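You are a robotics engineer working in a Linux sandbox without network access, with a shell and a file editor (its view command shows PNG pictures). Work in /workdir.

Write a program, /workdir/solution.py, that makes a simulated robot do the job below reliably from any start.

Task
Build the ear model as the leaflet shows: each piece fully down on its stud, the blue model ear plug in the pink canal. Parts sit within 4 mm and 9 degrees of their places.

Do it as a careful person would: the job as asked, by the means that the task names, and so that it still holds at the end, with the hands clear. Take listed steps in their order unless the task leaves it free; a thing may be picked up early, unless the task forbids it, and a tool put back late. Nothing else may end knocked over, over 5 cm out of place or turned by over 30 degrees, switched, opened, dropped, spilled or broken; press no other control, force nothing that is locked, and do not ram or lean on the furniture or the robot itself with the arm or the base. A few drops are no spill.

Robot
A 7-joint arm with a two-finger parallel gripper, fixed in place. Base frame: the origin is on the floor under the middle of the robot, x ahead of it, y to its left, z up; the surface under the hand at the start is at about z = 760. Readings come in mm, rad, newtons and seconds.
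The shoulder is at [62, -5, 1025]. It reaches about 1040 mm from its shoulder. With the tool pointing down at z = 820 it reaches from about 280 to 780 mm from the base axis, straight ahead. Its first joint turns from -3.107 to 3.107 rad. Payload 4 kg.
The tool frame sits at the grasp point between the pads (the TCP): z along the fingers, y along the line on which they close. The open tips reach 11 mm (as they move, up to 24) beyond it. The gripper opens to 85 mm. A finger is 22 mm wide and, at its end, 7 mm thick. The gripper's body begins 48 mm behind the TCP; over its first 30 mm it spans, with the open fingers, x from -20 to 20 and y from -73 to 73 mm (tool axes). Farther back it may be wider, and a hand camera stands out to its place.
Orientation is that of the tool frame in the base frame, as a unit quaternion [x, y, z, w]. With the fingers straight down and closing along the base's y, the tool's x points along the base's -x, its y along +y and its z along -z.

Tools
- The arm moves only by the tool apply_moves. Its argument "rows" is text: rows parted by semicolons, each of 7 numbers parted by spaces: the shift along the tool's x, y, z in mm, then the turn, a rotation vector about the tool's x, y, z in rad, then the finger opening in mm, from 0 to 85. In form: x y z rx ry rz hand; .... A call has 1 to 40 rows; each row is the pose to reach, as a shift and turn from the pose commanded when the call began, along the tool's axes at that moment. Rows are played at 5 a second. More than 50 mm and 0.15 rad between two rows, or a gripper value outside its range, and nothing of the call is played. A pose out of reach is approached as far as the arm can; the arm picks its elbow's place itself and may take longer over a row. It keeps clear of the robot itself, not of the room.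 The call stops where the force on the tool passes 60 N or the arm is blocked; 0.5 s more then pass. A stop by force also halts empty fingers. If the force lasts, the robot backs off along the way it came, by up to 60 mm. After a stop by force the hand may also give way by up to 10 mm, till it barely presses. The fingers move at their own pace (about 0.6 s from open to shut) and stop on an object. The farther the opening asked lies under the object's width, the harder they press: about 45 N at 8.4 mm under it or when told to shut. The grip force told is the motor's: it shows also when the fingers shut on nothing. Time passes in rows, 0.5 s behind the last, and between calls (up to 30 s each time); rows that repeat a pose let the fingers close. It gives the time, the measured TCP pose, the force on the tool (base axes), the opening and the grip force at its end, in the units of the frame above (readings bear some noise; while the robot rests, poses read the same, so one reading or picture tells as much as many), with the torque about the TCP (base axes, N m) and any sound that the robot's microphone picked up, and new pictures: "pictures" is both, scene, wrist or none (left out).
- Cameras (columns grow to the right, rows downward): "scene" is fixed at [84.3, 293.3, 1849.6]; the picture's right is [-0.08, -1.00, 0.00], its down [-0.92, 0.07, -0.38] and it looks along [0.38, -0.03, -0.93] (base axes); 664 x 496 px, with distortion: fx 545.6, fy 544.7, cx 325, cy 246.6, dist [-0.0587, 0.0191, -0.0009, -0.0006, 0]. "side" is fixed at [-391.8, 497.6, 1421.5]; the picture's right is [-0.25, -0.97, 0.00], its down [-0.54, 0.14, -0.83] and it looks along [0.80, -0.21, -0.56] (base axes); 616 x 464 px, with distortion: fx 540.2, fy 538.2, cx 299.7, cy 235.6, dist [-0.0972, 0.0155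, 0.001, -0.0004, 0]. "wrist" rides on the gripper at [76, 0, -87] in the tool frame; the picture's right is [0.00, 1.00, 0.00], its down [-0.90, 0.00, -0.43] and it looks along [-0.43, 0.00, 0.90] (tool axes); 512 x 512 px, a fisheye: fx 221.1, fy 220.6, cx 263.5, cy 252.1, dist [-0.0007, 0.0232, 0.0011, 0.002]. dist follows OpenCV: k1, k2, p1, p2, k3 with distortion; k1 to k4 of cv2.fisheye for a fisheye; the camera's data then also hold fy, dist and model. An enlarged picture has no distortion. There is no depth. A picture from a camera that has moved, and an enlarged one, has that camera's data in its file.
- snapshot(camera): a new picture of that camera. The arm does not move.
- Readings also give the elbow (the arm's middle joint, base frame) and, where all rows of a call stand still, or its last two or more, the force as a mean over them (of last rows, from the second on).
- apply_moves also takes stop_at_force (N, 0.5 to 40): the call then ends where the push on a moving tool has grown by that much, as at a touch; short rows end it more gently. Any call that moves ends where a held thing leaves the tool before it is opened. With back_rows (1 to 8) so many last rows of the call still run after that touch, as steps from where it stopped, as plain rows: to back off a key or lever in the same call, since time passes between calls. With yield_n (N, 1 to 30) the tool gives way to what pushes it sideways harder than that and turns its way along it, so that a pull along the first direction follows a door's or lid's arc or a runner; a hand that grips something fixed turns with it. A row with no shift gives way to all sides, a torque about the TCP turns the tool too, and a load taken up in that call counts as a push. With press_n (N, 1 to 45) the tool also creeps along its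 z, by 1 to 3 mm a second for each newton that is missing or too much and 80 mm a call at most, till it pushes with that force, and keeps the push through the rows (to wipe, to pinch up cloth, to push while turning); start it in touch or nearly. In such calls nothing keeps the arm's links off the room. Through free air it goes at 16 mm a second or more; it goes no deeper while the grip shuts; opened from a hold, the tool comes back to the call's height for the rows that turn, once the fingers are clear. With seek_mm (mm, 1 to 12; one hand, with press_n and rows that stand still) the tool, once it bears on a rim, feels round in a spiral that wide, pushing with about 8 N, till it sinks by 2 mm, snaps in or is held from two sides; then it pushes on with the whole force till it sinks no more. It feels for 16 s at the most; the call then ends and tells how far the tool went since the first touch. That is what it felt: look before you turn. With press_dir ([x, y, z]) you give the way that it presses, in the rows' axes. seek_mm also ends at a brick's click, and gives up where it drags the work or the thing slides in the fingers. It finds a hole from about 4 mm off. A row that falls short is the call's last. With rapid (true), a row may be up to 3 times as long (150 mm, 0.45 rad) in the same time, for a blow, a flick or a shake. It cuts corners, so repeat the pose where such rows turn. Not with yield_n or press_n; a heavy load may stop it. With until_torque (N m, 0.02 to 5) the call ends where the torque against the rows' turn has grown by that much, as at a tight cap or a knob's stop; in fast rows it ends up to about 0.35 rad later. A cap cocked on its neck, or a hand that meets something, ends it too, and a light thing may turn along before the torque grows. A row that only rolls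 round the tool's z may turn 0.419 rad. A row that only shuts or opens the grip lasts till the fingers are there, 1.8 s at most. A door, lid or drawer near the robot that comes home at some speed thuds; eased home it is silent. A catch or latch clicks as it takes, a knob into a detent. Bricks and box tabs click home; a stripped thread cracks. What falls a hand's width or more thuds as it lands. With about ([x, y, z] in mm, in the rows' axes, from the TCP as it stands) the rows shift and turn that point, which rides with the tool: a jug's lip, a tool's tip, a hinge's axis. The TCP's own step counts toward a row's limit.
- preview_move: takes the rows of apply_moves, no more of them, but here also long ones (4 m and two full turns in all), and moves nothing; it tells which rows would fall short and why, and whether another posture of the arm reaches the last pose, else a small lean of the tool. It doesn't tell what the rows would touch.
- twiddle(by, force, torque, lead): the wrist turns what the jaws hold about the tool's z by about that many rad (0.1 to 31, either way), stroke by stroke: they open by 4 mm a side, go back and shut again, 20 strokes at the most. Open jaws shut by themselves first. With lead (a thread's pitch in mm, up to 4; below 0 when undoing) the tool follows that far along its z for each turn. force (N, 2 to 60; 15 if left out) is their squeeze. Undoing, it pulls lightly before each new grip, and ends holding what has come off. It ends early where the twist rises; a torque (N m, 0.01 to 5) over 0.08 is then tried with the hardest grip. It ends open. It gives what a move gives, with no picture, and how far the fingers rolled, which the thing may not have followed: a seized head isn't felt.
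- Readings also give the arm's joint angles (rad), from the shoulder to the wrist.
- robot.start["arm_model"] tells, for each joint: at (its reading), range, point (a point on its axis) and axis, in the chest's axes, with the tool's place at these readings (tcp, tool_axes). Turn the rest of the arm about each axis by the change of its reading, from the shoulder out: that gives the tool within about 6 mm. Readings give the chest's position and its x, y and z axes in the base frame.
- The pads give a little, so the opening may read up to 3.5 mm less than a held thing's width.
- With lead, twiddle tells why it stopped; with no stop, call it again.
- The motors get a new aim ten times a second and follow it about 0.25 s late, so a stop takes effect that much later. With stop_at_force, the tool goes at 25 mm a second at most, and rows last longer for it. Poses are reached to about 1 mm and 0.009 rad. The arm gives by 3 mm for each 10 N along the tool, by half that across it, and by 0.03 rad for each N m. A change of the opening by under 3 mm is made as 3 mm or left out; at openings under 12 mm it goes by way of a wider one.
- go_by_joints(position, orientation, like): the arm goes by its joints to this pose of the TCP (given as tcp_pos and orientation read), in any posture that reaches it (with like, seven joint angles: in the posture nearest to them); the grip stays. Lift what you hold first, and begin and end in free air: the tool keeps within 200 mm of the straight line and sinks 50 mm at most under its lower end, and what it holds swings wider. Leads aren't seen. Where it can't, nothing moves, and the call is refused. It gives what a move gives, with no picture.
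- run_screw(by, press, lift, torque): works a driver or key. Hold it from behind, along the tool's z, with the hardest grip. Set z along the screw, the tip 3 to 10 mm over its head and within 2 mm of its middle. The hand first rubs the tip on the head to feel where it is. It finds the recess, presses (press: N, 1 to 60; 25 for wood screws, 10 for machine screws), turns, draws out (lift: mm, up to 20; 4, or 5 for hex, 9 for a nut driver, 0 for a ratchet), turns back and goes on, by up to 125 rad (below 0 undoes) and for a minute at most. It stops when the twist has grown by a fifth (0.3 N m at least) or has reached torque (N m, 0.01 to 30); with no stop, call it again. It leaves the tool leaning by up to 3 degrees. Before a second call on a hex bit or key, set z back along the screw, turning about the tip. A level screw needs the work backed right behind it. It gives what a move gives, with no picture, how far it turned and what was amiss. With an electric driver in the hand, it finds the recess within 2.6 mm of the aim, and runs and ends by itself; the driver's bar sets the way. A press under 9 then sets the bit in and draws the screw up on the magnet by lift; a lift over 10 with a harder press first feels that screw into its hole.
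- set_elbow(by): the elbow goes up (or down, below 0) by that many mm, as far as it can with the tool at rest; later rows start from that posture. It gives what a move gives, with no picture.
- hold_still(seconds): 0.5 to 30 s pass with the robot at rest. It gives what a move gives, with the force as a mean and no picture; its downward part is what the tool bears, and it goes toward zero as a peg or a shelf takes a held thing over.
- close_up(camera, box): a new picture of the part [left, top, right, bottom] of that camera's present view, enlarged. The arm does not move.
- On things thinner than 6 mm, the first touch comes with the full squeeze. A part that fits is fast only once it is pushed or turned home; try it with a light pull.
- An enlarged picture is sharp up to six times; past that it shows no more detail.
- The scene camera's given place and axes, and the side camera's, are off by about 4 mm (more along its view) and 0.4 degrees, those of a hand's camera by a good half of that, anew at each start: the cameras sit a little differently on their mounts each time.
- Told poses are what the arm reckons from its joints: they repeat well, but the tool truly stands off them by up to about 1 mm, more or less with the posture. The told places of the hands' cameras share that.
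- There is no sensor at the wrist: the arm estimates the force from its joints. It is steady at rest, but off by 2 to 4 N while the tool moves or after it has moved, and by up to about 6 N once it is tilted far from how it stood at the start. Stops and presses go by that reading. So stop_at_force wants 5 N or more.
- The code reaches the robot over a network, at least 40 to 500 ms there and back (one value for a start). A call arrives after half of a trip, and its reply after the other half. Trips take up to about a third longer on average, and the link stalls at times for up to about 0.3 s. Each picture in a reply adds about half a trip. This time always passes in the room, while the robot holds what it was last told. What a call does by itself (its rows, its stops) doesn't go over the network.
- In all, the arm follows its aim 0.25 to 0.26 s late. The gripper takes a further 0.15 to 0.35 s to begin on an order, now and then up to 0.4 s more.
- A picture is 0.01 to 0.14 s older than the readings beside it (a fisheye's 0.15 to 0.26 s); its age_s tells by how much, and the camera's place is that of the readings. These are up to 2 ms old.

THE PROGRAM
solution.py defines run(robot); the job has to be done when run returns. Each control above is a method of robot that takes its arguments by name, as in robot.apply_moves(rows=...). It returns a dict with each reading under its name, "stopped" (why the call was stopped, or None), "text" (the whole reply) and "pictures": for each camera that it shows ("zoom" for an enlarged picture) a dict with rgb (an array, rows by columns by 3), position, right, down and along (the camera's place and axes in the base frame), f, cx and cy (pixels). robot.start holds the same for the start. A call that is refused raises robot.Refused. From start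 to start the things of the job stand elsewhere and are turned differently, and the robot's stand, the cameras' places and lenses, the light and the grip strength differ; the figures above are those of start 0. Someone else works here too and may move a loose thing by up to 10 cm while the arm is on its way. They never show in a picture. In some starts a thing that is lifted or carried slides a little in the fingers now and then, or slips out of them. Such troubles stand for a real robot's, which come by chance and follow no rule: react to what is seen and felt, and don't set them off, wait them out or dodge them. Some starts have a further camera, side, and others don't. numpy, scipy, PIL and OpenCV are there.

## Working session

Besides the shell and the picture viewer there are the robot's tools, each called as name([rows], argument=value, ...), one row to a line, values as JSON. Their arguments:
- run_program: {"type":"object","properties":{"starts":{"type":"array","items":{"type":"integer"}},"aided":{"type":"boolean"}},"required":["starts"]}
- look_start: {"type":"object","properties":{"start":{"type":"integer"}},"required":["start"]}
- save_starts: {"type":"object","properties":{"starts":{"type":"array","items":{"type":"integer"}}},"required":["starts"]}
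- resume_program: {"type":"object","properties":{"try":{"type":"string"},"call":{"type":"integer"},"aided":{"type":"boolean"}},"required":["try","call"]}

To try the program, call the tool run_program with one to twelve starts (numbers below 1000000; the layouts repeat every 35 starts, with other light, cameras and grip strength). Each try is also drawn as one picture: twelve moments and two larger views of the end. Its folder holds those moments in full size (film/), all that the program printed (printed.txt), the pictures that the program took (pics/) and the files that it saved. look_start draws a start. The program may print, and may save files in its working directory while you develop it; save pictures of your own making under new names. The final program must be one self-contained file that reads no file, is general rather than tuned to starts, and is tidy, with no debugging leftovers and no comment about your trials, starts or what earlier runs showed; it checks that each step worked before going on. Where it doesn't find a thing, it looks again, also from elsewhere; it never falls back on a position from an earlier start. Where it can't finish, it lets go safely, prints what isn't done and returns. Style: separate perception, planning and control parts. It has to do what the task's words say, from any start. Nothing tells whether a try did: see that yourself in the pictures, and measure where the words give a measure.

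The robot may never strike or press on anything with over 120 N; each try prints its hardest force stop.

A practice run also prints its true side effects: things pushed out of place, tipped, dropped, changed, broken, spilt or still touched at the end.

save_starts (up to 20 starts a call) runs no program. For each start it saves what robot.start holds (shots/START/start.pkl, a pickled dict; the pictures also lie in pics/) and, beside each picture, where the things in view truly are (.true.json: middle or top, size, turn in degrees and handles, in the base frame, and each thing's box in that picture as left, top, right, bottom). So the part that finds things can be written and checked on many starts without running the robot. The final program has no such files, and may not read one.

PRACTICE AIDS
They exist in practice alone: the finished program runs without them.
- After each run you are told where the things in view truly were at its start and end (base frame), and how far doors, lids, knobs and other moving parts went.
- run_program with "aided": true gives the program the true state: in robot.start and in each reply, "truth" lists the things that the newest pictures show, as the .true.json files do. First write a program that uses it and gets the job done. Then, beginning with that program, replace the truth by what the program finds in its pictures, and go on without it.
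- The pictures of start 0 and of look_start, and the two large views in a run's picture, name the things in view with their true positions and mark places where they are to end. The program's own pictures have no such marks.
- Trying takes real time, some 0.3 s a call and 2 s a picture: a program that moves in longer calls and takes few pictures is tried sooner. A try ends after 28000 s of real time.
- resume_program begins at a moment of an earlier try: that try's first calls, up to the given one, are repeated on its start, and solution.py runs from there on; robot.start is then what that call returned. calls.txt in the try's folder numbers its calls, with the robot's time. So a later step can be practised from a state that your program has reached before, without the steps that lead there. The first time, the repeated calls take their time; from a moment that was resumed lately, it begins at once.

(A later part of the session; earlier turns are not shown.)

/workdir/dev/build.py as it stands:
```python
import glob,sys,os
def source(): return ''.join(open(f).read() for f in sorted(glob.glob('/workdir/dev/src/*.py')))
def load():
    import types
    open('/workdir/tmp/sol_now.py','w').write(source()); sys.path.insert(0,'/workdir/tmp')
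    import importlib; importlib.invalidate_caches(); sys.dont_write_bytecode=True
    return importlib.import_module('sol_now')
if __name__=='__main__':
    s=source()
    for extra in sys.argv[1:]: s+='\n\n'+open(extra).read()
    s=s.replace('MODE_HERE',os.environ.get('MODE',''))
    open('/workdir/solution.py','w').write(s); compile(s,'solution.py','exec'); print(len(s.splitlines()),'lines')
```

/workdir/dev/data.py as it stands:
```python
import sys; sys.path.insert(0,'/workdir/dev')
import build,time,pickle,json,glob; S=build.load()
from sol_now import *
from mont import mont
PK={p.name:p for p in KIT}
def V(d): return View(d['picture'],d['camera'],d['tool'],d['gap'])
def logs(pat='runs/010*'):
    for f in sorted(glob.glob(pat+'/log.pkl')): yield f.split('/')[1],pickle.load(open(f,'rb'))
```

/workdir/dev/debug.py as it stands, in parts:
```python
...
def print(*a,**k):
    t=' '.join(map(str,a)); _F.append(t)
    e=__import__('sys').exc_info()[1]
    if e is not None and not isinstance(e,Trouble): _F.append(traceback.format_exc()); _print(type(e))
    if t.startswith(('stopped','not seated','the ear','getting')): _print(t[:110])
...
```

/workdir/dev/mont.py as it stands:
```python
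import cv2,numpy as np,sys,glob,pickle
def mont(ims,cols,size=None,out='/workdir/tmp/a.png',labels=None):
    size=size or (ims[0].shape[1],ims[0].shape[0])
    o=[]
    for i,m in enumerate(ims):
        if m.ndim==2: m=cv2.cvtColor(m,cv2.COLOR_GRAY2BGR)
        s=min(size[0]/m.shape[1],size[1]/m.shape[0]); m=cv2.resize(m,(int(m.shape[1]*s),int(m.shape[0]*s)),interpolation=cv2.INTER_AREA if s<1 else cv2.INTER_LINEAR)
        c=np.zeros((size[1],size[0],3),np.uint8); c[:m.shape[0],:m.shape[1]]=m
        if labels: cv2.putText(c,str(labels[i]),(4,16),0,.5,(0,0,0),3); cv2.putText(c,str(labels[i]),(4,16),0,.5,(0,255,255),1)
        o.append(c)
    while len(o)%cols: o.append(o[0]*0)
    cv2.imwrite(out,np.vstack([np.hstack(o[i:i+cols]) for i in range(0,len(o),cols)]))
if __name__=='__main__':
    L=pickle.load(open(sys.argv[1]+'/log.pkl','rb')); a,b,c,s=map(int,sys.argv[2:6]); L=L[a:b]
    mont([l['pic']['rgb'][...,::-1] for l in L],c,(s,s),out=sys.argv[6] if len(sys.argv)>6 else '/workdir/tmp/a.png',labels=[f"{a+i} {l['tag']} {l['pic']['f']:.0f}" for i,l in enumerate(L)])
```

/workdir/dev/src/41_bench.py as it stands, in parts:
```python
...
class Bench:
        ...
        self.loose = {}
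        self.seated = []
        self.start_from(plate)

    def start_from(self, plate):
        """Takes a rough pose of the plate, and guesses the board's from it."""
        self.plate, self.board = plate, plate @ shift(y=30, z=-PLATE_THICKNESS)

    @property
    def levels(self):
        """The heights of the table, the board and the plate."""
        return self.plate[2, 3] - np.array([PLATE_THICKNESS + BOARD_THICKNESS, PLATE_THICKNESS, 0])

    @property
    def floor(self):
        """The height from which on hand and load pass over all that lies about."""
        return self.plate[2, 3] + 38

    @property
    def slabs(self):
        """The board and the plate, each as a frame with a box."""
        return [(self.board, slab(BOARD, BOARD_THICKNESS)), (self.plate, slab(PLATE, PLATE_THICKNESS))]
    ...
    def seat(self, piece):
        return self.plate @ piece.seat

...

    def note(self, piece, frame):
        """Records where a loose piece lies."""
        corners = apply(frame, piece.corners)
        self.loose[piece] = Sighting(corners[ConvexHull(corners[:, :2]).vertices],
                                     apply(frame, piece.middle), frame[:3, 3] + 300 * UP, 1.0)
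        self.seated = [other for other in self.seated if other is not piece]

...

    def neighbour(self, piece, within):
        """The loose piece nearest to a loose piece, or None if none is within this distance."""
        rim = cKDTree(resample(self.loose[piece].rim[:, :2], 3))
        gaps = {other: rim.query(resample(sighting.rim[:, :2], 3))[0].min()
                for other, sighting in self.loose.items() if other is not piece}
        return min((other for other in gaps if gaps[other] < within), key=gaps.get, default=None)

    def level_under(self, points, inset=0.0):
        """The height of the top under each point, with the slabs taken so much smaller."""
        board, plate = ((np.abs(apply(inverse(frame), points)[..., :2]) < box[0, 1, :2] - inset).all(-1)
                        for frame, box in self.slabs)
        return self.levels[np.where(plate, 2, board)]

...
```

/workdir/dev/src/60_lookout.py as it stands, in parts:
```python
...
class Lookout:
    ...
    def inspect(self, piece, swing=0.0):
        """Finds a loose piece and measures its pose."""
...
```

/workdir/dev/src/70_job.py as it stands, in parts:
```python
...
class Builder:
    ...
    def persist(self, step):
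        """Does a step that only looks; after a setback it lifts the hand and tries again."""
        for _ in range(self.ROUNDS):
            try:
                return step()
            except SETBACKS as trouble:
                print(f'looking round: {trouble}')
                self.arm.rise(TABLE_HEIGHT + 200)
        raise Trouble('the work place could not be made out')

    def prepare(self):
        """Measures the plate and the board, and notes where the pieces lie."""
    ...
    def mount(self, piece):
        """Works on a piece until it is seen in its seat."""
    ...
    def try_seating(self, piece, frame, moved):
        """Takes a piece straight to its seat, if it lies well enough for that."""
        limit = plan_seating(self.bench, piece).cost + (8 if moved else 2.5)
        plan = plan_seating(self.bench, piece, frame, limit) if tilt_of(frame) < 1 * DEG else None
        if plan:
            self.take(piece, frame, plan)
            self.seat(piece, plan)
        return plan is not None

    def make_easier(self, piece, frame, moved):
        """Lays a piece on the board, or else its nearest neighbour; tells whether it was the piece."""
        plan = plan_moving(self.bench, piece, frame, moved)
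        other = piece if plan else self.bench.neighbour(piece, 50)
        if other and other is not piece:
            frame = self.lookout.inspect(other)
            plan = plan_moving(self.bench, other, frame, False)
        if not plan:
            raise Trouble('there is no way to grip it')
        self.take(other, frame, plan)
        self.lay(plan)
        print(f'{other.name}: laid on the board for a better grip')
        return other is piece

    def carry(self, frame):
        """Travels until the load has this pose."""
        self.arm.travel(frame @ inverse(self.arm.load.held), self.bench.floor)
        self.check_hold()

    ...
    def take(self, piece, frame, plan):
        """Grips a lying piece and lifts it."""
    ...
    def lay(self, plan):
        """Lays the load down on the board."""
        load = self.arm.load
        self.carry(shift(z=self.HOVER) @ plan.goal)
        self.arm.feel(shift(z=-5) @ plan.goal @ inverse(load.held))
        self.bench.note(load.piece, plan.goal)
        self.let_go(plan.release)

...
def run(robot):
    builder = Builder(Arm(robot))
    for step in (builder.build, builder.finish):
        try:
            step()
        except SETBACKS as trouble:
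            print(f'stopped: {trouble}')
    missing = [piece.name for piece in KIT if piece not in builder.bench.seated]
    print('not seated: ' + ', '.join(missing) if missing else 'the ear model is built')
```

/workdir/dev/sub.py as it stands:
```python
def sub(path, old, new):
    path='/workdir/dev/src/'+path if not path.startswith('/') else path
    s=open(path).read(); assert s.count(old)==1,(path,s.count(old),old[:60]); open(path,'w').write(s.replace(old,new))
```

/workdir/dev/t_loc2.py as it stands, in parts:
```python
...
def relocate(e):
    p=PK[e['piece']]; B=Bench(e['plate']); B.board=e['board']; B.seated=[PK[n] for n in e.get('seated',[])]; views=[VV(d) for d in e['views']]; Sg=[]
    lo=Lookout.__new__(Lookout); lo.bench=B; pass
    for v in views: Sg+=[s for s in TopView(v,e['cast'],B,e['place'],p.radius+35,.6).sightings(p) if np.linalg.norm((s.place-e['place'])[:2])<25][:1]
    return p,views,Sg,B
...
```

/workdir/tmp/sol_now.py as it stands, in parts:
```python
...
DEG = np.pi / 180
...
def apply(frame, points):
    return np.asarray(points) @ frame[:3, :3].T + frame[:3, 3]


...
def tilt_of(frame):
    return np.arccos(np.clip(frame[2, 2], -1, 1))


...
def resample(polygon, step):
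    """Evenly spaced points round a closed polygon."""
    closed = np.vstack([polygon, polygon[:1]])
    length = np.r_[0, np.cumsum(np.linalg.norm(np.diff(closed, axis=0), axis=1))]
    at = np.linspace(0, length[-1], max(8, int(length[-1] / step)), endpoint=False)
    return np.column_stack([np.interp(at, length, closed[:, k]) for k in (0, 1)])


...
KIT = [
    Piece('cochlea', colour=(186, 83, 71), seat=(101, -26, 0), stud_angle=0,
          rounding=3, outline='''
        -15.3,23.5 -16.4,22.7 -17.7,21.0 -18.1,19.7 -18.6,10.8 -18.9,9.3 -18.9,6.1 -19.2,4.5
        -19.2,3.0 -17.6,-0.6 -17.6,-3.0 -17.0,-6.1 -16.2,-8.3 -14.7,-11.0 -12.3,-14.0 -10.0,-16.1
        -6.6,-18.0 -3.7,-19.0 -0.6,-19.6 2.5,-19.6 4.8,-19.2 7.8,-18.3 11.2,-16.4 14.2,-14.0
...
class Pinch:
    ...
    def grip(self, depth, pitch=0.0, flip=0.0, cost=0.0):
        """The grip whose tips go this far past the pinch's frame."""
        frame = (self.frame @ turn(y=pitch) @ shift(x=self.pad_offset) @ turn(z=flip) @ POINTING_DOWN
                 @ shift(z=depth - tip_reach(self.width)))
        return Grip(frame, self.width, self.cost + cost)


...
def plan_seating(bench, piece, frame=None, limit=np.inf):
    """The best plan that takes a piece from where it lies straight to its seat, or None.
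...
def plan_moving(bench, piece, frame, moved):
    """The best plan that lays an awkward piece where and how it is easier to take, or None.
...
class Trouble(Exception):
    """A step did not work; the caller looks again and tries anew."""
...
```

run_program(starts=[124,125,126,127,128], aided=true)

```text
start 124: the program ran to its end; ended at 2401 s after 1283 calls; force stops 0; side effects: none; picture: runs/020_start124/film.png
truly, at the start (base frame, mm): ear model base middle [390.0, -70.0, 778.0], turned -90.0 degrees; outer ear middle [568.0, 100.0, 779.0], turned 167.0 degrees; wide canal piece middle [368.0, 148.0, 777.0], turned 0.0 degrees; narrow canal piece middle [434.0, -322.0, 777.0], turned 96.0 degrees; eardrum middle [567.0, -123.0, 776.0], turned -78.0 degrees; hammer bone middle [584.0, 281.0, 767.0], turned -155.0 degrees; anvil bone middle [326.0, -378.0, 777.0], turned -171.0 degrees; stirrup bone middle [524.0, -228.0, 776.0], turned -157.0 degrees; balance organ middle [606.0, -265.0, 775.0], turned 119.0 degrees; cochlea middle [319.0, -478.0, 772.0], turned -106.0 degrees; nerve middle [523.0, 334.0, 769.0], turned 16.0 degrees; throat tube middle [287.0, -291.0, 777.0], turned -122.0 degrees; model ear plug middle [376.0, 227.0, 777.0], turned -177.0 degrees; camera swivel arm middle [606.0, -635.0, 1143.0], turned to -0.0 degrees (shut -90.0, open 90.0); pocket camera middle [600.0, -651.0, 1094.0], turned -112.0 degrees; camera head middle [603.0, -645.0, 1146.0], turned to -0.0 degrees (shut -45.0, open 45.0)
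truly, at the end (base frame, mm): ear model base middle [390.0, -70.0, 778.0], turned -90.0 degrees; outer ear middle [392.0, 53.0, 793.0], turned -90.0 degrees; wide canal piece middle [390.0, -4.0, 791.0], turned 90.0 degrees; narrow canal piece middle [390.0, -50.0, 791.0], turned -90.0 degrees; eardrum middle [391.0, -70.0, 790.0], turned -86.0 degrees; hammer bone middle [412.0, -85.0, 791.0], turned -89.0 degrees; anvil bone middle [414.0, -112.0, 791.0], turned -90.0 degrees; stirrup bone middle [398.0, -125.0, 790.0], turned -91.0 degrees; balance organ middle [425.0, -163.0, 792.0], turned -92.0 degrees; cochlea middle [366.0, -171.0, 794.0], turned -90.0 degrees; nerve middle [394.0, -197.0, 791.0], turned -90.0 degrees; throat tube middle [342.0, -122.0, 791.0], turned -90.0 degrees; model ear plug middle [390.0, -2.0, 802.0], turned -90.0 degrees; walnut work board middle [430.0, -70.0, 764.0], turned -90.0 degrees; ear model leaflet middle [772.0, -6.0, 893.0], turned -91.0 degrees
truly, parts that move: camera swivel arm turns from -90 (shut) to 90 (open) degrees: -0 at the start, -0 to -0 on the way, -0 at the end; camera head turns from -45 (shut) to 45 (open) degrees: -0 at the start, -0 to -0 on the way, -0 at the end; right mouse button slides from 0 (shut) to 1 (open) mm: -0 at the start, -0 to -0 on the way, -0 at the end; left mouse button slides from 0 (shut) to 1 (open) mm: -0 at the start, -0 to -0 on the way, -0 at the end
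the ear model is built

start 125: the program ran to its end; ended at 3456 s after 1915 calls; force stops 0; side effects: none; picture: runs/020_start125/film.png
truly, at the start (base frame, mm): ear model base middle [431.0, 262.0, 778.0], turned -45.0 degrees; outer ear middle [343.0, 475.0, 779.0], turned 124.0 degrees; wide canal piece middle [262.0, 400.0, 777.0], turned 45.0 degrees; narrow canal piece middle [583.0, -57.0, 775.0], turned 175.0 degrees; eardrum middle [523.0, 415.0, 776.0], turned -76.0 degrees; hammer bone middle [187.0, 429.0, 777.0], turned 37.0 degrees; anvil bone middle [669.0, 194.0, 777.0], turned 97.0 degrees; stirrup bone middle [531.0, 337.0, 776.0], turned -124.0 degrees; balance organ middle [720.0, 43.0, 775.0], turned 146.0 degrees; cochlea middle [724.0, 249.0, 778.0], turned 21.0 degrees; nerve middle [219.0, 533.0, 775.0], turned 105.0 degrees; throat tube middle [552.0, 53.0, 777.0], turned 160.0 degrees; model ear plug middle [239.0, 661.0, 769.0], turned -133.0 degrees; demonstration ear block middle [199.0, 742.0, 781.0], turned -45.0 degrees; walnut work board middle [460.0, 290.0, 764.0], turned -45.0 degrees
truly, at the end (base frame, mm): ear model base middle [431.0, 261.0, 778.0], turned -45.0 degrees; outer ear middle [187.0, 44.0, 57.0], turned 165.0 degrees; wide canal piece middle [384.0, 308.0, 791.0], turned 136.0 degrees; narrow canal piece middle [417.0, 275.0, 791.0], turned -46.0 degrees; eardrum middle [433.0, 263.0, 790.0], turned -45.0 degrees; hammer bone middle [457.0, 266.0, 791.0], turned -45.0 degrees; anvil bone middle [477.0, 249.0, 791.0], turned -45.0 degrees; stirrup bone middle [476.0, 228.0, 790.0], turned -46.0 degrees; balance organ middle [522.0, 221.0, 792.0], turned -45.0 degrees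; cochlea middle [485.0, 173.0, 794.0], turned -45.0 degrees; nerve middle [523.0, 174.0, 791.0], turned -45.0 degrees; throat tube middle [434.0, 191.0, 791.0], turned -43.0 degrees; model ear plug middle [239.0, 661.0, 769.0], turned -133.0 degrees; walnut work board middle [460.0, 290.0, 764.0], turned -45.0 degrees
truly, parts that move: right mouse button slides from 0 (shut) to 1 (open) mm: -0 at the start, -0 to -0 on the way, -0 at the end; left mouse button slides from 0 (shut) to 1 (open) mm: -0 at the start, -0 to -0 on the way, -0 at the end; camera swivel arm turns from -90 (shut) to 90 (open) degrees: -0 at the start, -0 to -0 on the way, -0 at the end; ear plug case lid turns from 0 (shut) to 170 (open) degrees: 26 at the start, 26 to 26 on the way, 26 at the end; mouse wheel turns from 0 (shut) to 360 (open) degrees: -0 at the start, -0 to -0 on the way, -0 at the end
stopped: the outer ear could not be seated
not seated: outer ear, model ear plug

start 126: the program ran to its end; ended at 1618 s after 636 calls; force stops 0; side effects: none; picture: runs/020_start126/film.png
truly, at the start (base frame, mm): ear model base middle [340.0, -220.0, 778.0], turned -90.0 degrees; outer ear middle [504.0, 4.0, 779.0], turned -40.0 degrees; wide canal piece middle [318.0, -2.0, 777.0], turned 0.0 degrees; narrow canal piece middle [422.0, -414.0, 777.0], turned -170.0 degrees; eardrum middle [459.0, -161.0, 776.0], turned 88.0 degrees; hammer bone middle [386.0, 201.0, 769.0], turned 28.0 degrees; anvil bone middle [491.0, -412.0, 777.0], turned 2.0 degrees; stirrup bone middle [465.0, -251.0, 776.0], turned -117.0 degrees; balance organ middle [491.0, -533.0, 778.0], turned -100.0 degrees; cochlea middle [263.0, -434.0, 780.0], turned -67.0 degrees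; nerve middle [270.0, 88.0, 777.0], turned 106.0 degrees; throat tube middle [272.0, -643.0, 769.0], turned -113.0 degrees; model ear plug middle [498.0, 165.0, 769.0], turned 40.0 degrees; walnut work board middle [380.0, -220.0, 764.0], turned -90.0 degrees
truly, at the end (base frame, mm): ear model base middle [340.0, -220.0, 778.0], turned -90.0 degrees; outer ear middle [504.0, 4.0, 779.0], turned -40.0 degrees; wide canal piece middle [318.0, -2.0, 777.0], turned 0.0 degrees; narrow canal piece middle [422.0, -414.0, 777.0], turned -170.0 degrees; eardrum middle [459.0, -161.0, 776.0], turned 88.0 degrees; hammer bone middle [329.0, -273.0, 791.0], turned 0.0 degrees; anvil bone middle [364.0, -262.0, 791.0], turned -89.0 degrees; stirrup bone middle [348.0, -275.0, 790.0], turned -89.0 degrees; balance organ middle [376.0, -313.0, 792.0], turned -90.0 degrees; cochlea middle [316.0, -321.0, 794.0], turned -95.0 degrees; nerve middle [343.0, -346.0, 791.0], turned -89.0 degrees; throat tube middle [293.0, -272.0, 791.0], turned -89.0 degrees; model ear plug middle [498.0, 165.0, 769.0], turned 40.0 degrees; walnut work board middle [380.0, -220.0, 764.0], turned -90.0 degrees
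truly, parts that move: right mouse button slides from 0 (shut) to 1 (open) mm: -0 at the start, -0 to -0 on the way, -0 at the end; mouse wheel turns from 0 (shut) to 360 (open) degrees: -0 at the start, -0 to -0 on the way, -0 at the end; left mouse button slides from 0 (shut) to 1 (open) mm: -0 at the start, -0 to -0 on the way, -0 at the end
stopped: the hammer bone could not be seated
not seated: hammer bone, eardrum, narrow canal piece, wide canal piece, outer ear, model ear plug

start 127: the program ran to its end; ended at 2358 s after 1289 calls; force stops 0; side effects: none; picture: runs/020_start127/film.png
truly, at the start (base frame, mm): ear model base middle [343.0, -274.0, 778.0], turned -90.0 degrees; outer ear middle [437.0, -55.0, 779.0], turned -84.0 degrees; wide canal piece middle [322.0, -56.0, 777.0], turned 0.0 degrees; narrow canal piece middle [398.0, -613.0, 777.0], turned 65.0 degrees; eardrum middle [500.0, -141.0, 776.0], turned -60.0 degrees; hammer bone middle [338.0, 78.0, 773.0], turned 15.0 degrees; anvil bone middle [427.0, -509.0, 777.0], turned -8.0 degrees; stirrup bone middle [522.0, -220.0, 776.0], turned -148.0 degrees; balance organ middle [518.0, -463.0, 778.0], turned -144.0 degrees; cochlea middle [539.0, -598.0, 778.0], turned 123.0 degrees; nerve middle [392.0, 118.0, 769.0], turned 70.0 degrees; throat tube middle [235.0, -542.0, 777.0], turned -18.0 degrees; model ear plug middle [562.0, 116.0, 769.0], turned -144.0 degrees; ear model leaflet middle [696.0, -273.0, 893.0], turned -93.0 degrees; walnut work board middle [383.0, -275.0, 764.0], turned -90.0 degrees
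truly, at the end (base frame, mm): ear model base middle [343.0, -274.0, 778.0], turned -90.0 degrees; outer ear middle [346.0, -152.0, 793.0], turned -91.0 degrees; wide canal piece middle [344.0, -208.0, 791.0], turned 90.0 degrees; narrow canal piece middle [343.0, -255.0, 791.0], turned -90.0 degrees; eardrum middle [344.0, -275.0, 790.0], turned -92.0 degrees; hammer bone middle [365.0, -288.0, 791.0], turned -95.0 degrees; anvil bone middle [366.0, -317.0, 791.0], turned -89.0 degrees; stirrup bone middle [350.0, -329.0, 790.0], turned -94.0 degrees; balance organ middle [378.0, -367.0, 792.0], turned -90.0 degrees; cochlea middle [318.0, -376.0, 794.0], turned -93.0 degrees; nerve middle [345.0, -401.0, 791.0], turned -90.0 degrees; throat tube middle [295.0, -327.0, 791.0], turned -90.0 degrees; model ear plug middle [344.0, -206.0, 802.0], turned -90.0 degrees; walnut work board middle [383.0, -275.0, 764.0], turned -90.0 degrees
truly, parts that move: right mouse button slides from 0 (shut) to 1 (open) mm: -0 at the start, -0 to -0 on the way, -0 at the end; mouse wheel turns from 0 (shut) to 360 (open) degrees: -0 at the start, -0 to -0 on the way, -0 at the end; left mouse button slides from 0 (shut) to 1 (open) mm: -0 at the start, -0 to -0 on the way, -0 at the end; ear plug case lid turns from 0 (shut) to 170 (open) degrees: 26 at the start, 26 to 26 on the way, 26 at the end
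the ear model is built

start 128: the program ran to its end; ended at 2067 s after 1038 calls; force stops 0; side effects: none; picture: runs/020_start128/film.png
truly, at the start (base frame, mm): ear model base middle [395.0, 289.0, 778.0], turned -44.0 degrees; outer ear middle [372.0, 545.0, 779.0], turned -167.0 degrees; wide canal piece middle [224.0, 425.0, 777.0], turned 46.0 degrees; narrow canal piece middle [674.0, 325.0, 769.0], turned 125.0 degrees; eardrum middle [599.0, 280.0, 776.0], turned -44.0 degrees; hammer bone middle [247.0, 629.0, 769.0], turned 122.0 degrees; anvil bone middle [762.0, 184.0, 778.0], turned 174.0 degrees; stirrup bone middle [459.0, 486.0, 776.0], turned 11.0 degrees; balance organ middle [628.0, -6.0, 770.0], turned -140.0 degrees; cochlea middle [694.0, 217.0, 780.0], turned 166.0 degrees; nerve middle [204.0, 521.0, 777.0], turned 60.0 degrees; throat tube middle [654.0, 90.0, 777.0], turned -75.0 degrees; model ear plug middle [92.0, 539.0, 769.0], turned -56.0 degrees; walnut work board middle [423.0, 318.0, 764.0], turned -44.0 degrees
truly, at the end (base frame, mm): ear model base middle [395.0, 289.0, 778.0], turned -44.0 degrees; outer ear middle [308.0, 375.0, 793.0], turned -44.0 degrees; wide canal piece middle [347.0, 334.0, 791.0], turned 136.0 degrees; narrow canal piece middle [381.0, 302.0, 791.0], turned -44.0 degrees; eardrum middle [396.0, 290.0, 790.0], turned -41.0 degrees; hammer bone middle [420.0, 295.0, 791.0], turned -44.0 degrees; anvil bone middle [441.0, 277.0, 791.0], turned -44.0 degrees; stirrup bone middle [440.0, 256.0, 790.0], turned -44.0 degrees; balance organ middle [486.0, 250.0, 792.0], turned -45.0 degrees; cochlea middle [451.0, 201.0, 794.0], turned -43.0 degrees; nerve middle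 [488.0, 204.0, 791.0], turned -48.0 degrees; throat tube middle [399.0, 218.0, 791.0], turned -44.0 degrees; model ear plug middle [346.0, 336.0, 802.0], turned -44.0 degrees; walnut work board middle [423.0, 318.0, 764.0], turned -44.0 degrees
truly, parts that move: right mouse button slides from 0 (shut) to 1 (open) mm: -0 at the start, -0 to -0 on the way, -0 at the end; camera swivel arm turns from -90 (shut) to 90 (open) degrees: -0 at the start, -0 to -0 on the way, -0 at the end; mouse wheel turns from 0 (shut) to 360 (open) degrees: -0 at the start, -0 to -0 on the way, -0 at the end; ear plug case lid turns from 0 (shut) to 170 (open) degrees: 26 at the start, 26 to 26 on the way, 26 at the end; left mouse button slides from 0 (shut) to 1 (open) mm: -0 at the start, -0 to -0 on the way, -0 at the end
the ear model is built
```

```bash
cd /workdir; awk '/wide canal piece: seated/{f=1} f' runs/020_start125/dbg.txt | cut -c1-200 | head -16; echo; awk '/anvil bone: seated/{f=1} f' runs/020_start126/dbg.txt | cut -c1-170 | head -24; grep -c . runs/020_start125/calls.txt; ls runs/020_start125/pics | head -3;  ls runs/020_start125/pics | wc -l
```

```text
wide canal piece: seated
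   . #903 L112 locate outer ear 0.77 at [343.0, 478.0, 767.0] tilt 0 sight [0.82, 0.87, 0.82] | truth d[-0.3, -0.2, -0.0] tilt 0/0 dyaw -0.1
   . #908 L113 confirm [0.75] d[-0.2, 0.2, -0.0] r[0.0, -0.0, 0.3] | truth d[-0.5, 0.0, -0.0] tilt 0/0 dyaw 0.2
   . #913 take w 52.0 gap 52.1 open 68 lean 0 cost 6.1 goal tilt 0 t=1536
   . DROP outer ear [353.0, 275.0, 845.0]
outer ear: dropped for the test
   . L114 plate 0.76 n317 d[-0.3, -0.4, -0.3] r[0.0, -0.0, -0.1]
   . L115 strays [] ([187.0, 44.0, 57.0], 174)
   . #981 L116 locate outer ear 0.00 at [0.0, 0.0, 0.0] tilt 0 sight [] | truth d[-189.7, -42.2, -45.0] tilt 0/174 dyaw -165.0
outer ear: it is not clear how it lies
   . L117 plate 0.67 n318 d[-0.1, -0.3, -0.3] r[-0.0, -0.0, -0.1]
   . L118 strays [] ([187.0, 44.0, 57.0], 174)
   . #1043 L119 locate outer ear 0.00 at [0.0, 0.0, 0.0] tilt 0 sight [] | truth d[-189.7, -42.2, -45.0] tilt 0/174 dyaw -165.0
outer ear: it is not clear how it lies
   . L120 plate 0.64 n343 d[-0.6, -0.8, -0.1] r[0.0, -0.0, -0.1]
   . L121 strays [] ([187.0, 44.0, 57.0], 174)

anvil bone: seated
   . #369 L42 locate hammer bone 0.87 at [381.0, 211.0, 760.0] tilt 0 sight [0.95, 0.52, 0.98] | truth d[-0.1, -1.1, 0.4] tilt 0/0 dyaw 0.1
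   . #374 L43 confirm [0.82] d[-0.1, 0.1, 0.1] r[-0.0, -0.0, 0.1] | truth d[-0.1, -1.0, 0.4] tilt 0/0 dyaw 0.2
   . #380 take w 45.8 gap 45.5 open 62 lean 0 cost 3.3 goal tilt 0 t=516
   . DROP hammer bone [330.0, -314.0, 848.0]
hammer bone: dropped for the test
   . L44 plate 0.67 n676 d[-0.1, -0.2, -0.1] r[0.0, -0.0, -0.1]
   . L45 strays [([341.0, -316.0], 0.86), ([324.0, -265.0], 0.43)] ([341.0, -312.0, 803.0], 34)
   . #398 L46 locate hammer bone 0.91 at [334.0, -301.0, 797.0] tilt 34 sight [0.25] | truth d[-0.4, -0.4, 0.9] tilt 34/34 dyaw -0.3
   . #403 L47 confirm [0.9] d[-0.2, -0.3, 0.0] r[0.0, -0.0, 0.9] | truth d[-0.4, -0.6, 0.9] tilt 34/34 dyaw 0.6
   . #409 take w 45.7 gap 45.2 open 62 lean 17 cost 6.2 goal tilt 0 t=624
   . #411 feel left [0.1, -0.4, 5.5] F [-0.4, 0.2, -0.4] stopped in row 10: the force on the tool
   . #414 lay at [343.0, -427.0, 768.0] tilt 0
hammer bone: laid on the board for a better grip
   . #422 L48 locate hammer bone 0.93 at [343.0, -428.0, 768.0] tilt 0 sight [0.97, 0.98, 0.93] | truth d[-1.6, -0.5, 0.3] tilt 0/0 dyaw -0.1
   . #425 L49 confirm [0.93] d[-0.5, 0.0, 0.1] r[-0.0, -0.0, 0.1] | truth d[-2.1, -0.5, 0.4] tilt 0/0 dyaw 0.0
   . #431 take w 45.8 gap 45.5 open 62 lean 0 cost 3.4 goal tilt 0 t=652
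   . DROP hammer bone [402.0, -183.0, 847.0]
hammer bone: dropped for the test
   . L50 plate 0.67 n675 d[-0.1, -0.1, -0.1] r[0.0, 0.0, -0.0]
   . #451 L51 locate hammer bone 0.93 at [401.0, -170.0, 782.0] tilt 0 sight [0.98, 0.98, 0.98] | truth d[-0.8, -1.1, 0.6] tilt 0/0 dyaw -0.4
   . #456 L52 confirm [0.92] d[-0.0, 0.1, 0.0] r[-0.0, 0.0, 0.1] | truth d[-0.8, -0.9, 0.6] tilt 0/0 dyaw -0.3
   . #462 take w 45.8 gap 45.5 open 62 lean 0 cost 3.4 goal tilt 0 t=694
   . DROP hammer bone [316.0, -239.0, 847.0]
1915
000_scene.json
000_scene.png
000_side.json
1356
```

```bash
cd /workdir; awk '/anvil bone: seated/{f=1} f' runs/020_start126/dbg.txt | cut -c1-170 | sed -n 25,36p; sed -n 912,922p runs/020_start125/calls.txt | cut -c1-250; rm -f tmp/a.png; cat > dev/t_show.py <<'EOF'
import sys; sys.path.insert(0,'/workdir/dev')
import pickle
from mont import mont
ims=[];lab=[]
for spec in sys.argv[1:]:
    run,i=spec.split(':'); L=pickle.load(open(f'/workdir/runs/{run}/log.pkl','rb')); e=L[int(i)]
    for d in e['views']:
        ims.append(d['picture']['rgb'][...,::-1].copy()); lab.append(spec[-7:])
mont(ims,3,(400,400),labels=lab)
EOF
python dev/t_show.py 020_start125:114 020_start125:115 020_start126:55
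```

```text
hammer bone: dropped for the test
   . L53 plate 0.66 n677 d[-0.2, -0.1, -0.0] r[0.0, -0.0, -0.0]
   . #476 L54 locate hammer bone 0.91 at [329.0, -262.0, 782.0] tilt 0 sight [0.97, 0.94] | truth d[-1.0, -0.7, 0.5] tilt 0/0 dyaw 0.1
hammer bone: there is no way to grip it
   . L55 plate 0.70 n657 d[0.0, -0.6, -0.1] r[0.0, -0.0, -0.0]
   . #490 L56 locate hammer bone 0.90 at [329.0, -262.0, 782.0] tilt 0 sight [0.97, 0.16, 0.96] | truth d[-1.1, -0.6, 0.4] tilt 0/0 dyaw 0.0
hammer bone: there is no way to grip it
   . L57 plate 0.66 n676 d[-0.4, -0.1, -0.1] r[-0.0, -0.0, -0.1]
   . #502 L58 locate hammer bone 0.91 at [329.0, -262.0, 782.0] tilt 0 sight [0.97, 0.92] | truth d[-1.1, -0.7, 0.5] tilt 0/0 dyaw 0.1
hammer bone: there is no way to grip it
   . L59 plate 0.67 n669 d[-0.4, -0.0, -0.2] r[-0.0, -0.0, -0.0]
   . L60 strays [([329.0, -268.0], 0.86), ([345.0, -331.0], 0.46)] ([329.0, -273.0, 791.0], 0)
912 1848.4 s apply_moves
913 1850.2 s apply_moves
914 1853.5 s apply_moves
915 1855.7 s apply_moves
916 1856.8 s apply_moves
917 1858.3 s apply_moves
918 1861.9 s apply_moves
919 1862.1 s close_up
920 1863.8 s apply_moves
921 1864.0 s close_up
922 1867.1 s apply_moves
```

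View /workdir/tmp/a.png

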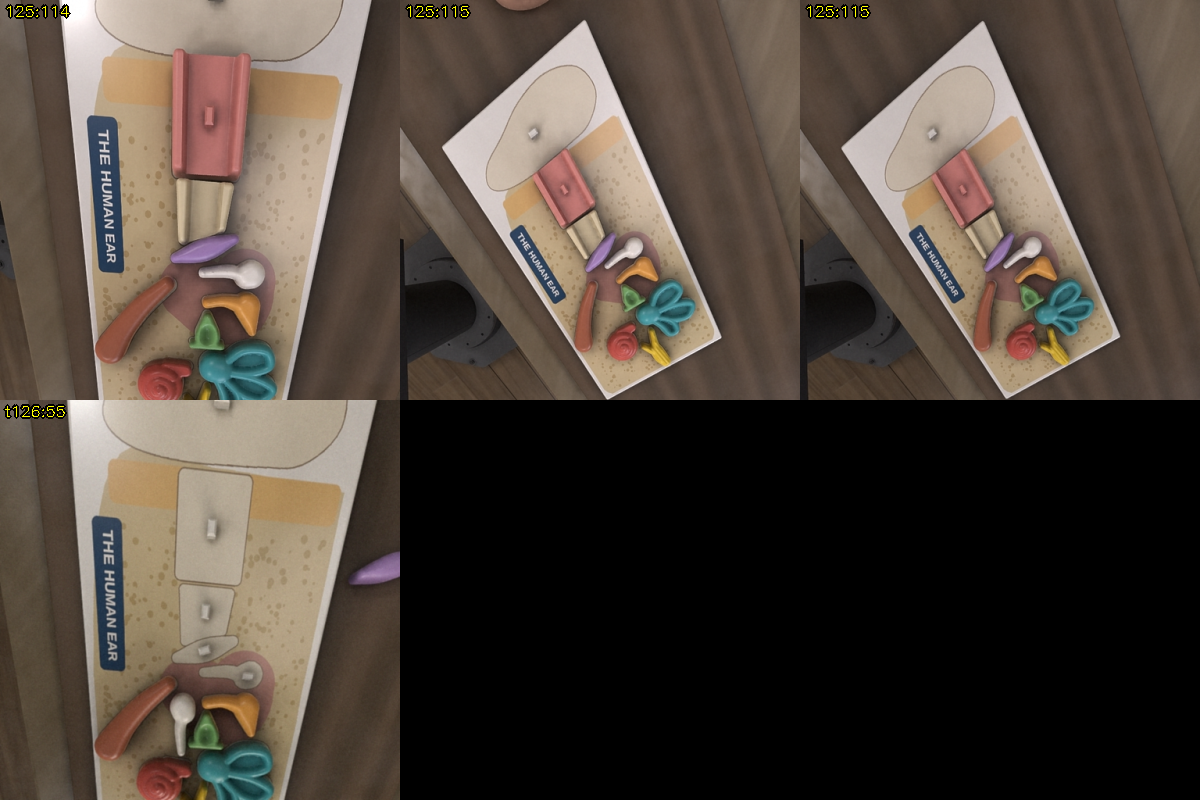

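```bash
cd /workdir; python - <<'EOF'
import sys; sys.path.insert(0,'/workdir/dev')
from sub import sub
s=open('/workdir/dev/src/41_bench.py').read()
a=s.index('    def neighbour'); b=s.index('    def level_under')
new='''    def neighbours(self, piece, within):
        """The pieces this near a loose piece: loose ones before seated ones, the nearest first."""
        rims = {other: resample(sighting.rim[:, :2], 3) for other, sighting in self.loose.items()}
        rims |= {other: apply(frame, other.cloud)[:, :2] for other, frame in self.placed}
        own = cKDTree(rims.pop(piece))
        gaps = {other: own.query(rim)[0].min() for other, rim in rims.items()}
        return sorted((other for other in gaps if gaps[other] < within),
                      key=lambda other: (other in self.seated, gaps[other]))

'''
open('/workdir/dev/src/41_bench.py','w').write(s[:a]+new+s[b:])
sub('41_bench.py','''    def note(self, piece, frame):''','''    @property
    def missing(self):
        """The pieces that are not seated, in the leaflet's order."""
        return [piece for piece in KIT if piece not in self.seated]

    def note(self, piece, frame):''')
EOF
cat > dev/t_wedge.py <<'EOF'
import sys; sys.path.insert(0,'/workdir/dev')
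from t_loc2 import *
L=pickle.load(open('/workdir/runs/020_start126/log.pkl','rb')); e=L[54]
p,views,Sg,B=relocate(e); F=e['fit']
B.note(p,F)
for o in B.neighbours(p,40)[:3]:
    t=time.time(); r=plan_moving(B,o,B.seat(o),False); print(o.name,r and (round(r.cost,1),round(r.grip.width)),round(time.time()-t))
B.loose={}
for q in KIT:
    B.seated=[x for x in KIT if x is not q and x is not KIT[-1]]; r=plan_seating(B,q)
    B.seated=KIT[:KIT.index(q)]; r0=plan_seating(B,q)
    print(q.name,r and round(r.cost,1),round(r0.cost,1))
EOF
OMP_NUM_THREADS=1 python dev/t_wedge.py; grep -h -B3 -A4 "held thing left" runs/01[679]*/dbg.txt runs/020*/dbg.txt | grep -E "STOP|locate" | cut -c1-230 | sed 's/stopped in //; s/: the held.*measured one//' | head -50
```

```text
stirrup bone None 142
throat tube (np.float64(3.4), 16) 1
anvil bone (np.float64(8.0), 42) 43
cochlea 1.5 1.3
balance organ 2.8 2.7
throat tube 2.9 2.9
nerve 2.8 2.8
stirrup bone 5.0 2.0
anvil bone 2.4 2.4
hammer bone 3.6 3.2
eardrum 2.0 2.0
narrow canal piece 3.3 2.3
wide canal piece 1.1 1.1
outer ear 4.6 4.6
model ear plug 3.2 3.2
   . #54 L1 locate cochlea 0.95 at [514.0, -673.0, 759.0] tilt 0 sight [0.89, 0.94, 0.64] | truth d[-0.6, -0.6, -0.9] tilt 0/0 dyaw -0.5
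   . STOP 64 apply_moves row 18 [329.4, -482.5, 848.7] [-1.0, -0.1, 2.0]
   . #76 L4 locate cochlea 0.95 at [341.0, -494.0, 767.0] tilt 0 sight [0.91, 0.92, 0.9] | truth d[0.2, -0.2, -0.6] tilt 0/0 dyaw 0.0
   . #219 L24 locate nerve 0.95 at [347.0, 142.0, 760.0] tilt 0 sight [0.84, 0.87, 0.89] | truth d[0.1, -0.8, -0.7] tilt 0/0 dyaw -0.5
   . STOP 230 apply_moves row 6 [350.2, 141.0, 838.4] [-0.2, 0.0, -0.1]
   . #248 L27 locate nerve 0.84 at [353.0, 140.0, 768.0] tilt 87 sight [0.93, 0.9, 0.75] | truth d[0.3, -1.1, 0.7] tilt 87/93 dyaw -0.8
   . #78 L3 locate cochlea 0.89 at [421.0, -392.0, 769.0] tilt 0 sight [0.93, 0.84, 0.92] | truth d[-0.4, 0.3, 1.0] tilt 0/0 dyaw 0.8
   . STOP 87 apply_moves row 6 [423.2, -392.0, 846.0] [0.7, -1.3, 0.2]
   . #101 L6 locate cochlea 0.90 at [423.0, -394.0, 769.0] tilt 0 sight [0.88, 0.91, 0.91] | truth d[0.0, 0.5, 0.8] tilt 0/0 dyaw 0.9
   . STOP 413 go_by_joints the held thing left the tool; the commanded pose is now the measured one [424.1, 390.6, 854.9] [0.3, 0.8, 0.4]
   . #425 L53 locate eardrum 0.78 at [533.0, 476.0, 770.0] tilt 103 sight [0.85, 0.94, 0.87] | truth d[-0.5, -0.3, 2.9] tilt 103/99 dyaw 173.6
   . #551 L69 locate wide canal piece 0.84 at [226.0, 435.0, 769.0] tilt 0 sight [0.93, 0.75, 0.82] | truth d[-0.2, -0.6, 1.1] tilt 0/0 dyaw -0.0
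   . STOP 560 apply_moves row 6 [226.0, 435.8, 845.4] [1.3, -0.2, -0.3]
   . #574 L72 locate wide canal piece 0.86 at [225.0, 435.0, 770.0] tilt 6 sight [0.85, 0.9, 0.87] | truth d[-0.0, -0.0, 1.9] tilt 6/0 dyaw 0.3
   . STOP 61 apply_moves row 13 [585.5, 92.8, 854.8] [1.8, 0.8, 2.4]
   . #75 L5 locate cochlea 0.50 at [573.0, 30.0, 779.0] tilt 37 sight [0.57, 0.68] | truth d[2.0, -1.2, 13.0] tilt 37/149 dyaw 8.4
   . STOP 151 go_by_joints the held thing left the tool; the commanded pose is now the measured one [518.5, 128.7, 856.2] [0.4, -0.5, 1.2]
   . #163 L15 locate cochlea 0.95 at [524.0, 38.0, 791.0] tilt 154 sight [0.65, 0.69, 0.66] | truth d[-0.9, -0.5, 0.3] tilt 154/155 dyaw 0.2
   . STOP 501 apply_moves row 7 [368.6, 321.0, 854.4] [0.3, 1.0, 0.4]
   . #495 L66 locate outer ear 0.84 at [481.0, 147.0, 768.0] tilt 0 sight [0.91, 0.9, 0.93] | truth d[-0.0, -0.3, 0.9] tilt 0/0 dyaw -0.1
   . STOP 506 apply_moves row 6 [514.7, 154.0, 843.3] [0.6, 0.3, -1.3]
   . #522 L69 locate outer ear 0.82 at [478.0, 146.0, 768.0] tilt 0 sight [0.91, 0.9, 0.8] | truth d[0.1, 0.2, 0.9] tilt 0/0 dyaw 0.1
   . #456 L54 locate hammer bone 0.73 at [647.0, 118.0, 777.0] tilt 89 sight [0.95, 0.94, 0.9] | truth d[0.4, 0.4, 0.4] tilt 89/92 dyaw 17.4
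   . STOP 467 apply_moves row 5 [646.9, 92.2, 848.4] [-0.1, -2.2, -1.3]
   . #479 L57 locate hammer bone 0.61 at [658.0, 114.0, 778.0] tilt 88 sight [0.97, 0.95, 0.95] | truth d[-0.6, -0.1, 0.9] tilt 88/92 dyaw 20.6
   . #528 L63 locate hammer bone 0.74 at [409.0, -258.0, 795.0] tilt 102 sight [0.97, 0.25, 0.33] | truth d[-0.5, -0.0, 1.0] tilt 102/99 dyaw 5.6
   . STOP 539 apply_moves row 2 [392.8, -256.7, 832.5] [-1.2, -0.7, 2.0]
   . #559 L67 locate hammer bone 0.77 at [408.0, -262.0, 796.0] tilt 106 sight [0.76, 0.98, 0.14] | truth d[-0.6, -0.3, 0.2] tilt 106/108 dyaw -2.5
   . STOP 570 apply_moves row 3 [394.9, -261.1, 837.0] [0.7, -0.3, 1.5]
   . #588 L71 locate hammer bone 0.79 at [407.0, -267.0, 797.0] tilt 110 sight [0.28, 0.98] | truth d[-0.4, -0.2, 1.2] tilt 110/110 dyaw -0.1
   . #686 L81 locate eardrum 0.73 at [463.0, -197.0, 768.0] tilt 0 sight [0.95, 0.89, 0.97] | truth d[0.1, -0.5, 0.8] tilt 0/0 dyaw -0.1
   . STOP 696 apply_moves row 8 [364.6, -190.4, 846.0] [0.6, 0.7, 1.0]
   . #710 L84 locate eardrum 0.91 at [385.0, -193.0, 782.0] tilt 0 sight [0.97, 0.97, 0.92] | truth d[0.2, 0.1, 1.0] tilt 0/0 dyaw 0.5
   . #671 L80 locate narrow canal piece 0.76 at [470.0, -357.0, 767.0] tilt 0 sight [0.87, 0.93, 0.57] | truth d[-0.0, 0.3, -0.8] tilt 0/0 dyaw -0.6
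   . STOP 677 apply_moves row 5 [463.5, -351.9, 834.6] [0.4, 0.2, -0.6]
   . #691 L83 locate narrow canal piece 0.75 at [490.0, -366.0, 787.0] tilt 179 sight [0.87, 0.62, 0.94] | truth d[0.0, -0.2, 1.4] tilt 179/180 dyaw 0.1
   . #1110 L135 locate model ear plug 0.82 at [423.0, -74.0, 793.0] tilt 54 sight [0.94, 0.91, 0.88] | truth d[0.0, -0.6, -0.3] tilt 54/55 dyaw 0.6
   . STOP 1122 apply_moves row 4 [470.7, -76.9, 854.7] [0.5, -1.2, -1.2]
   . #1134 L138 locate model ear plug 0.73 at [438.0, -64.0, 793.0] tilt 94 sight [0.92, 0.81, 0.87] | truth d[0.7, -0.9, 0.4] tilt 94/96 dyaw 0.4
   . STOP 441 apply_moves row 4 [549.9, 173.8, 846.6] [-0.4, 1.2, 0.3]
   . #455 L56 locate hammer bone 0.92 at [557.0, 154.0, 769.0] tilt 0 sight [0.81, 0.87, 0.84] | truth d[-0.2, -0.6, 1.6] tilt 0/0 dyaw 0.2
```

```bash
cd /workdir; python - <<'EOF'
import sys; sys.path.insert(0,'/workdir/dev')
from sub import sub
s=open('/workdir/dev/src/70_job.py').read()
a=s.index('    def make_easier'); b=s.index('    def carry')
new='''    def make_easier(self, piece, frame, moved):
        """Lays a piece on the board, or else one that hems it in; tells whether it was the piece."""
        bench = self.bench
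        for other in [piece, *bench.neighbours(piece, 40)]:
            if other is not piece:
                frame = bench.seat(other) if other in bench.seated else self.lookout.inspect(other)
            plan = plan_moving(bench, other, frame, moved and other is piece)
            if plan:
                bench.note(other, frame)
                self.take(other, frame, plan)
                self.lay(plan)
                print(f'{other.name}: laid on the board for a better grip')
                return other is piece
        raise Trouble('there is no way to grip it')

'''
open('/workdir/dev/src/70_job.py','w').write(s[:a]+new+s[b:])
sub('70_job.py','''        for _ in range(self.ROUNDS):
            for piece in KIT:
                if piece not in self.bench.seated:
                    self.mount(piece)
                    self.persist(self.lookout.remember_model)
            self.persist(self.review)
            if len(self.bench.seated) == len(KIT):
                return
''','''        for _ in range(self.ROUNDS * len(KIT)):
            self.mount(self.bench.missing[0])
            self.persist(self.lookout.remember_model)
            if not self.bench.missing:
                self.persist(self.review)
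            if not self.bench.missing:
                return
''')
sub('70_job.py','''    missing = [piece.name for piece in KIT if piece not in builder.bench.seated]
    print('not seated: ' + ', '.join(missing) if missing else 'the ear model is built')''','''    missing = ', '.join(piece.name for piece in builder.bench.missing)
    print(f'not seated: {missing}' if missing else 'the ear model is built')''')
sub('70_job.py','''        limit = plan_seating(self.bench, piece).cost + (8 if moved else 2.5)
        plan = plan_seating(self.bench, piece, frame, limit) if tilt_of(frame) < 1 * DEG else None
''','''        ideal = plan_seating(self.bench, piece)
        if ideal is None:
            raise Trouble('the fingers have no room at its seat')
        limit = ideal.cost + (8 if moved else 2.5)
        plan = plan_seating(self.bench, piece, frame, limit) if tilt_of(frame) < 1 * DEG else None
''')
EOF
grep -n "not in self.bench.seated\|not in bench.seated" dev/src/*.py; MODE=drop python dev/build.py dev/debug.py
```

```text
dev/src/60_lookout.py:107:            if piece not in self.bench.seated:
2586 lines
```

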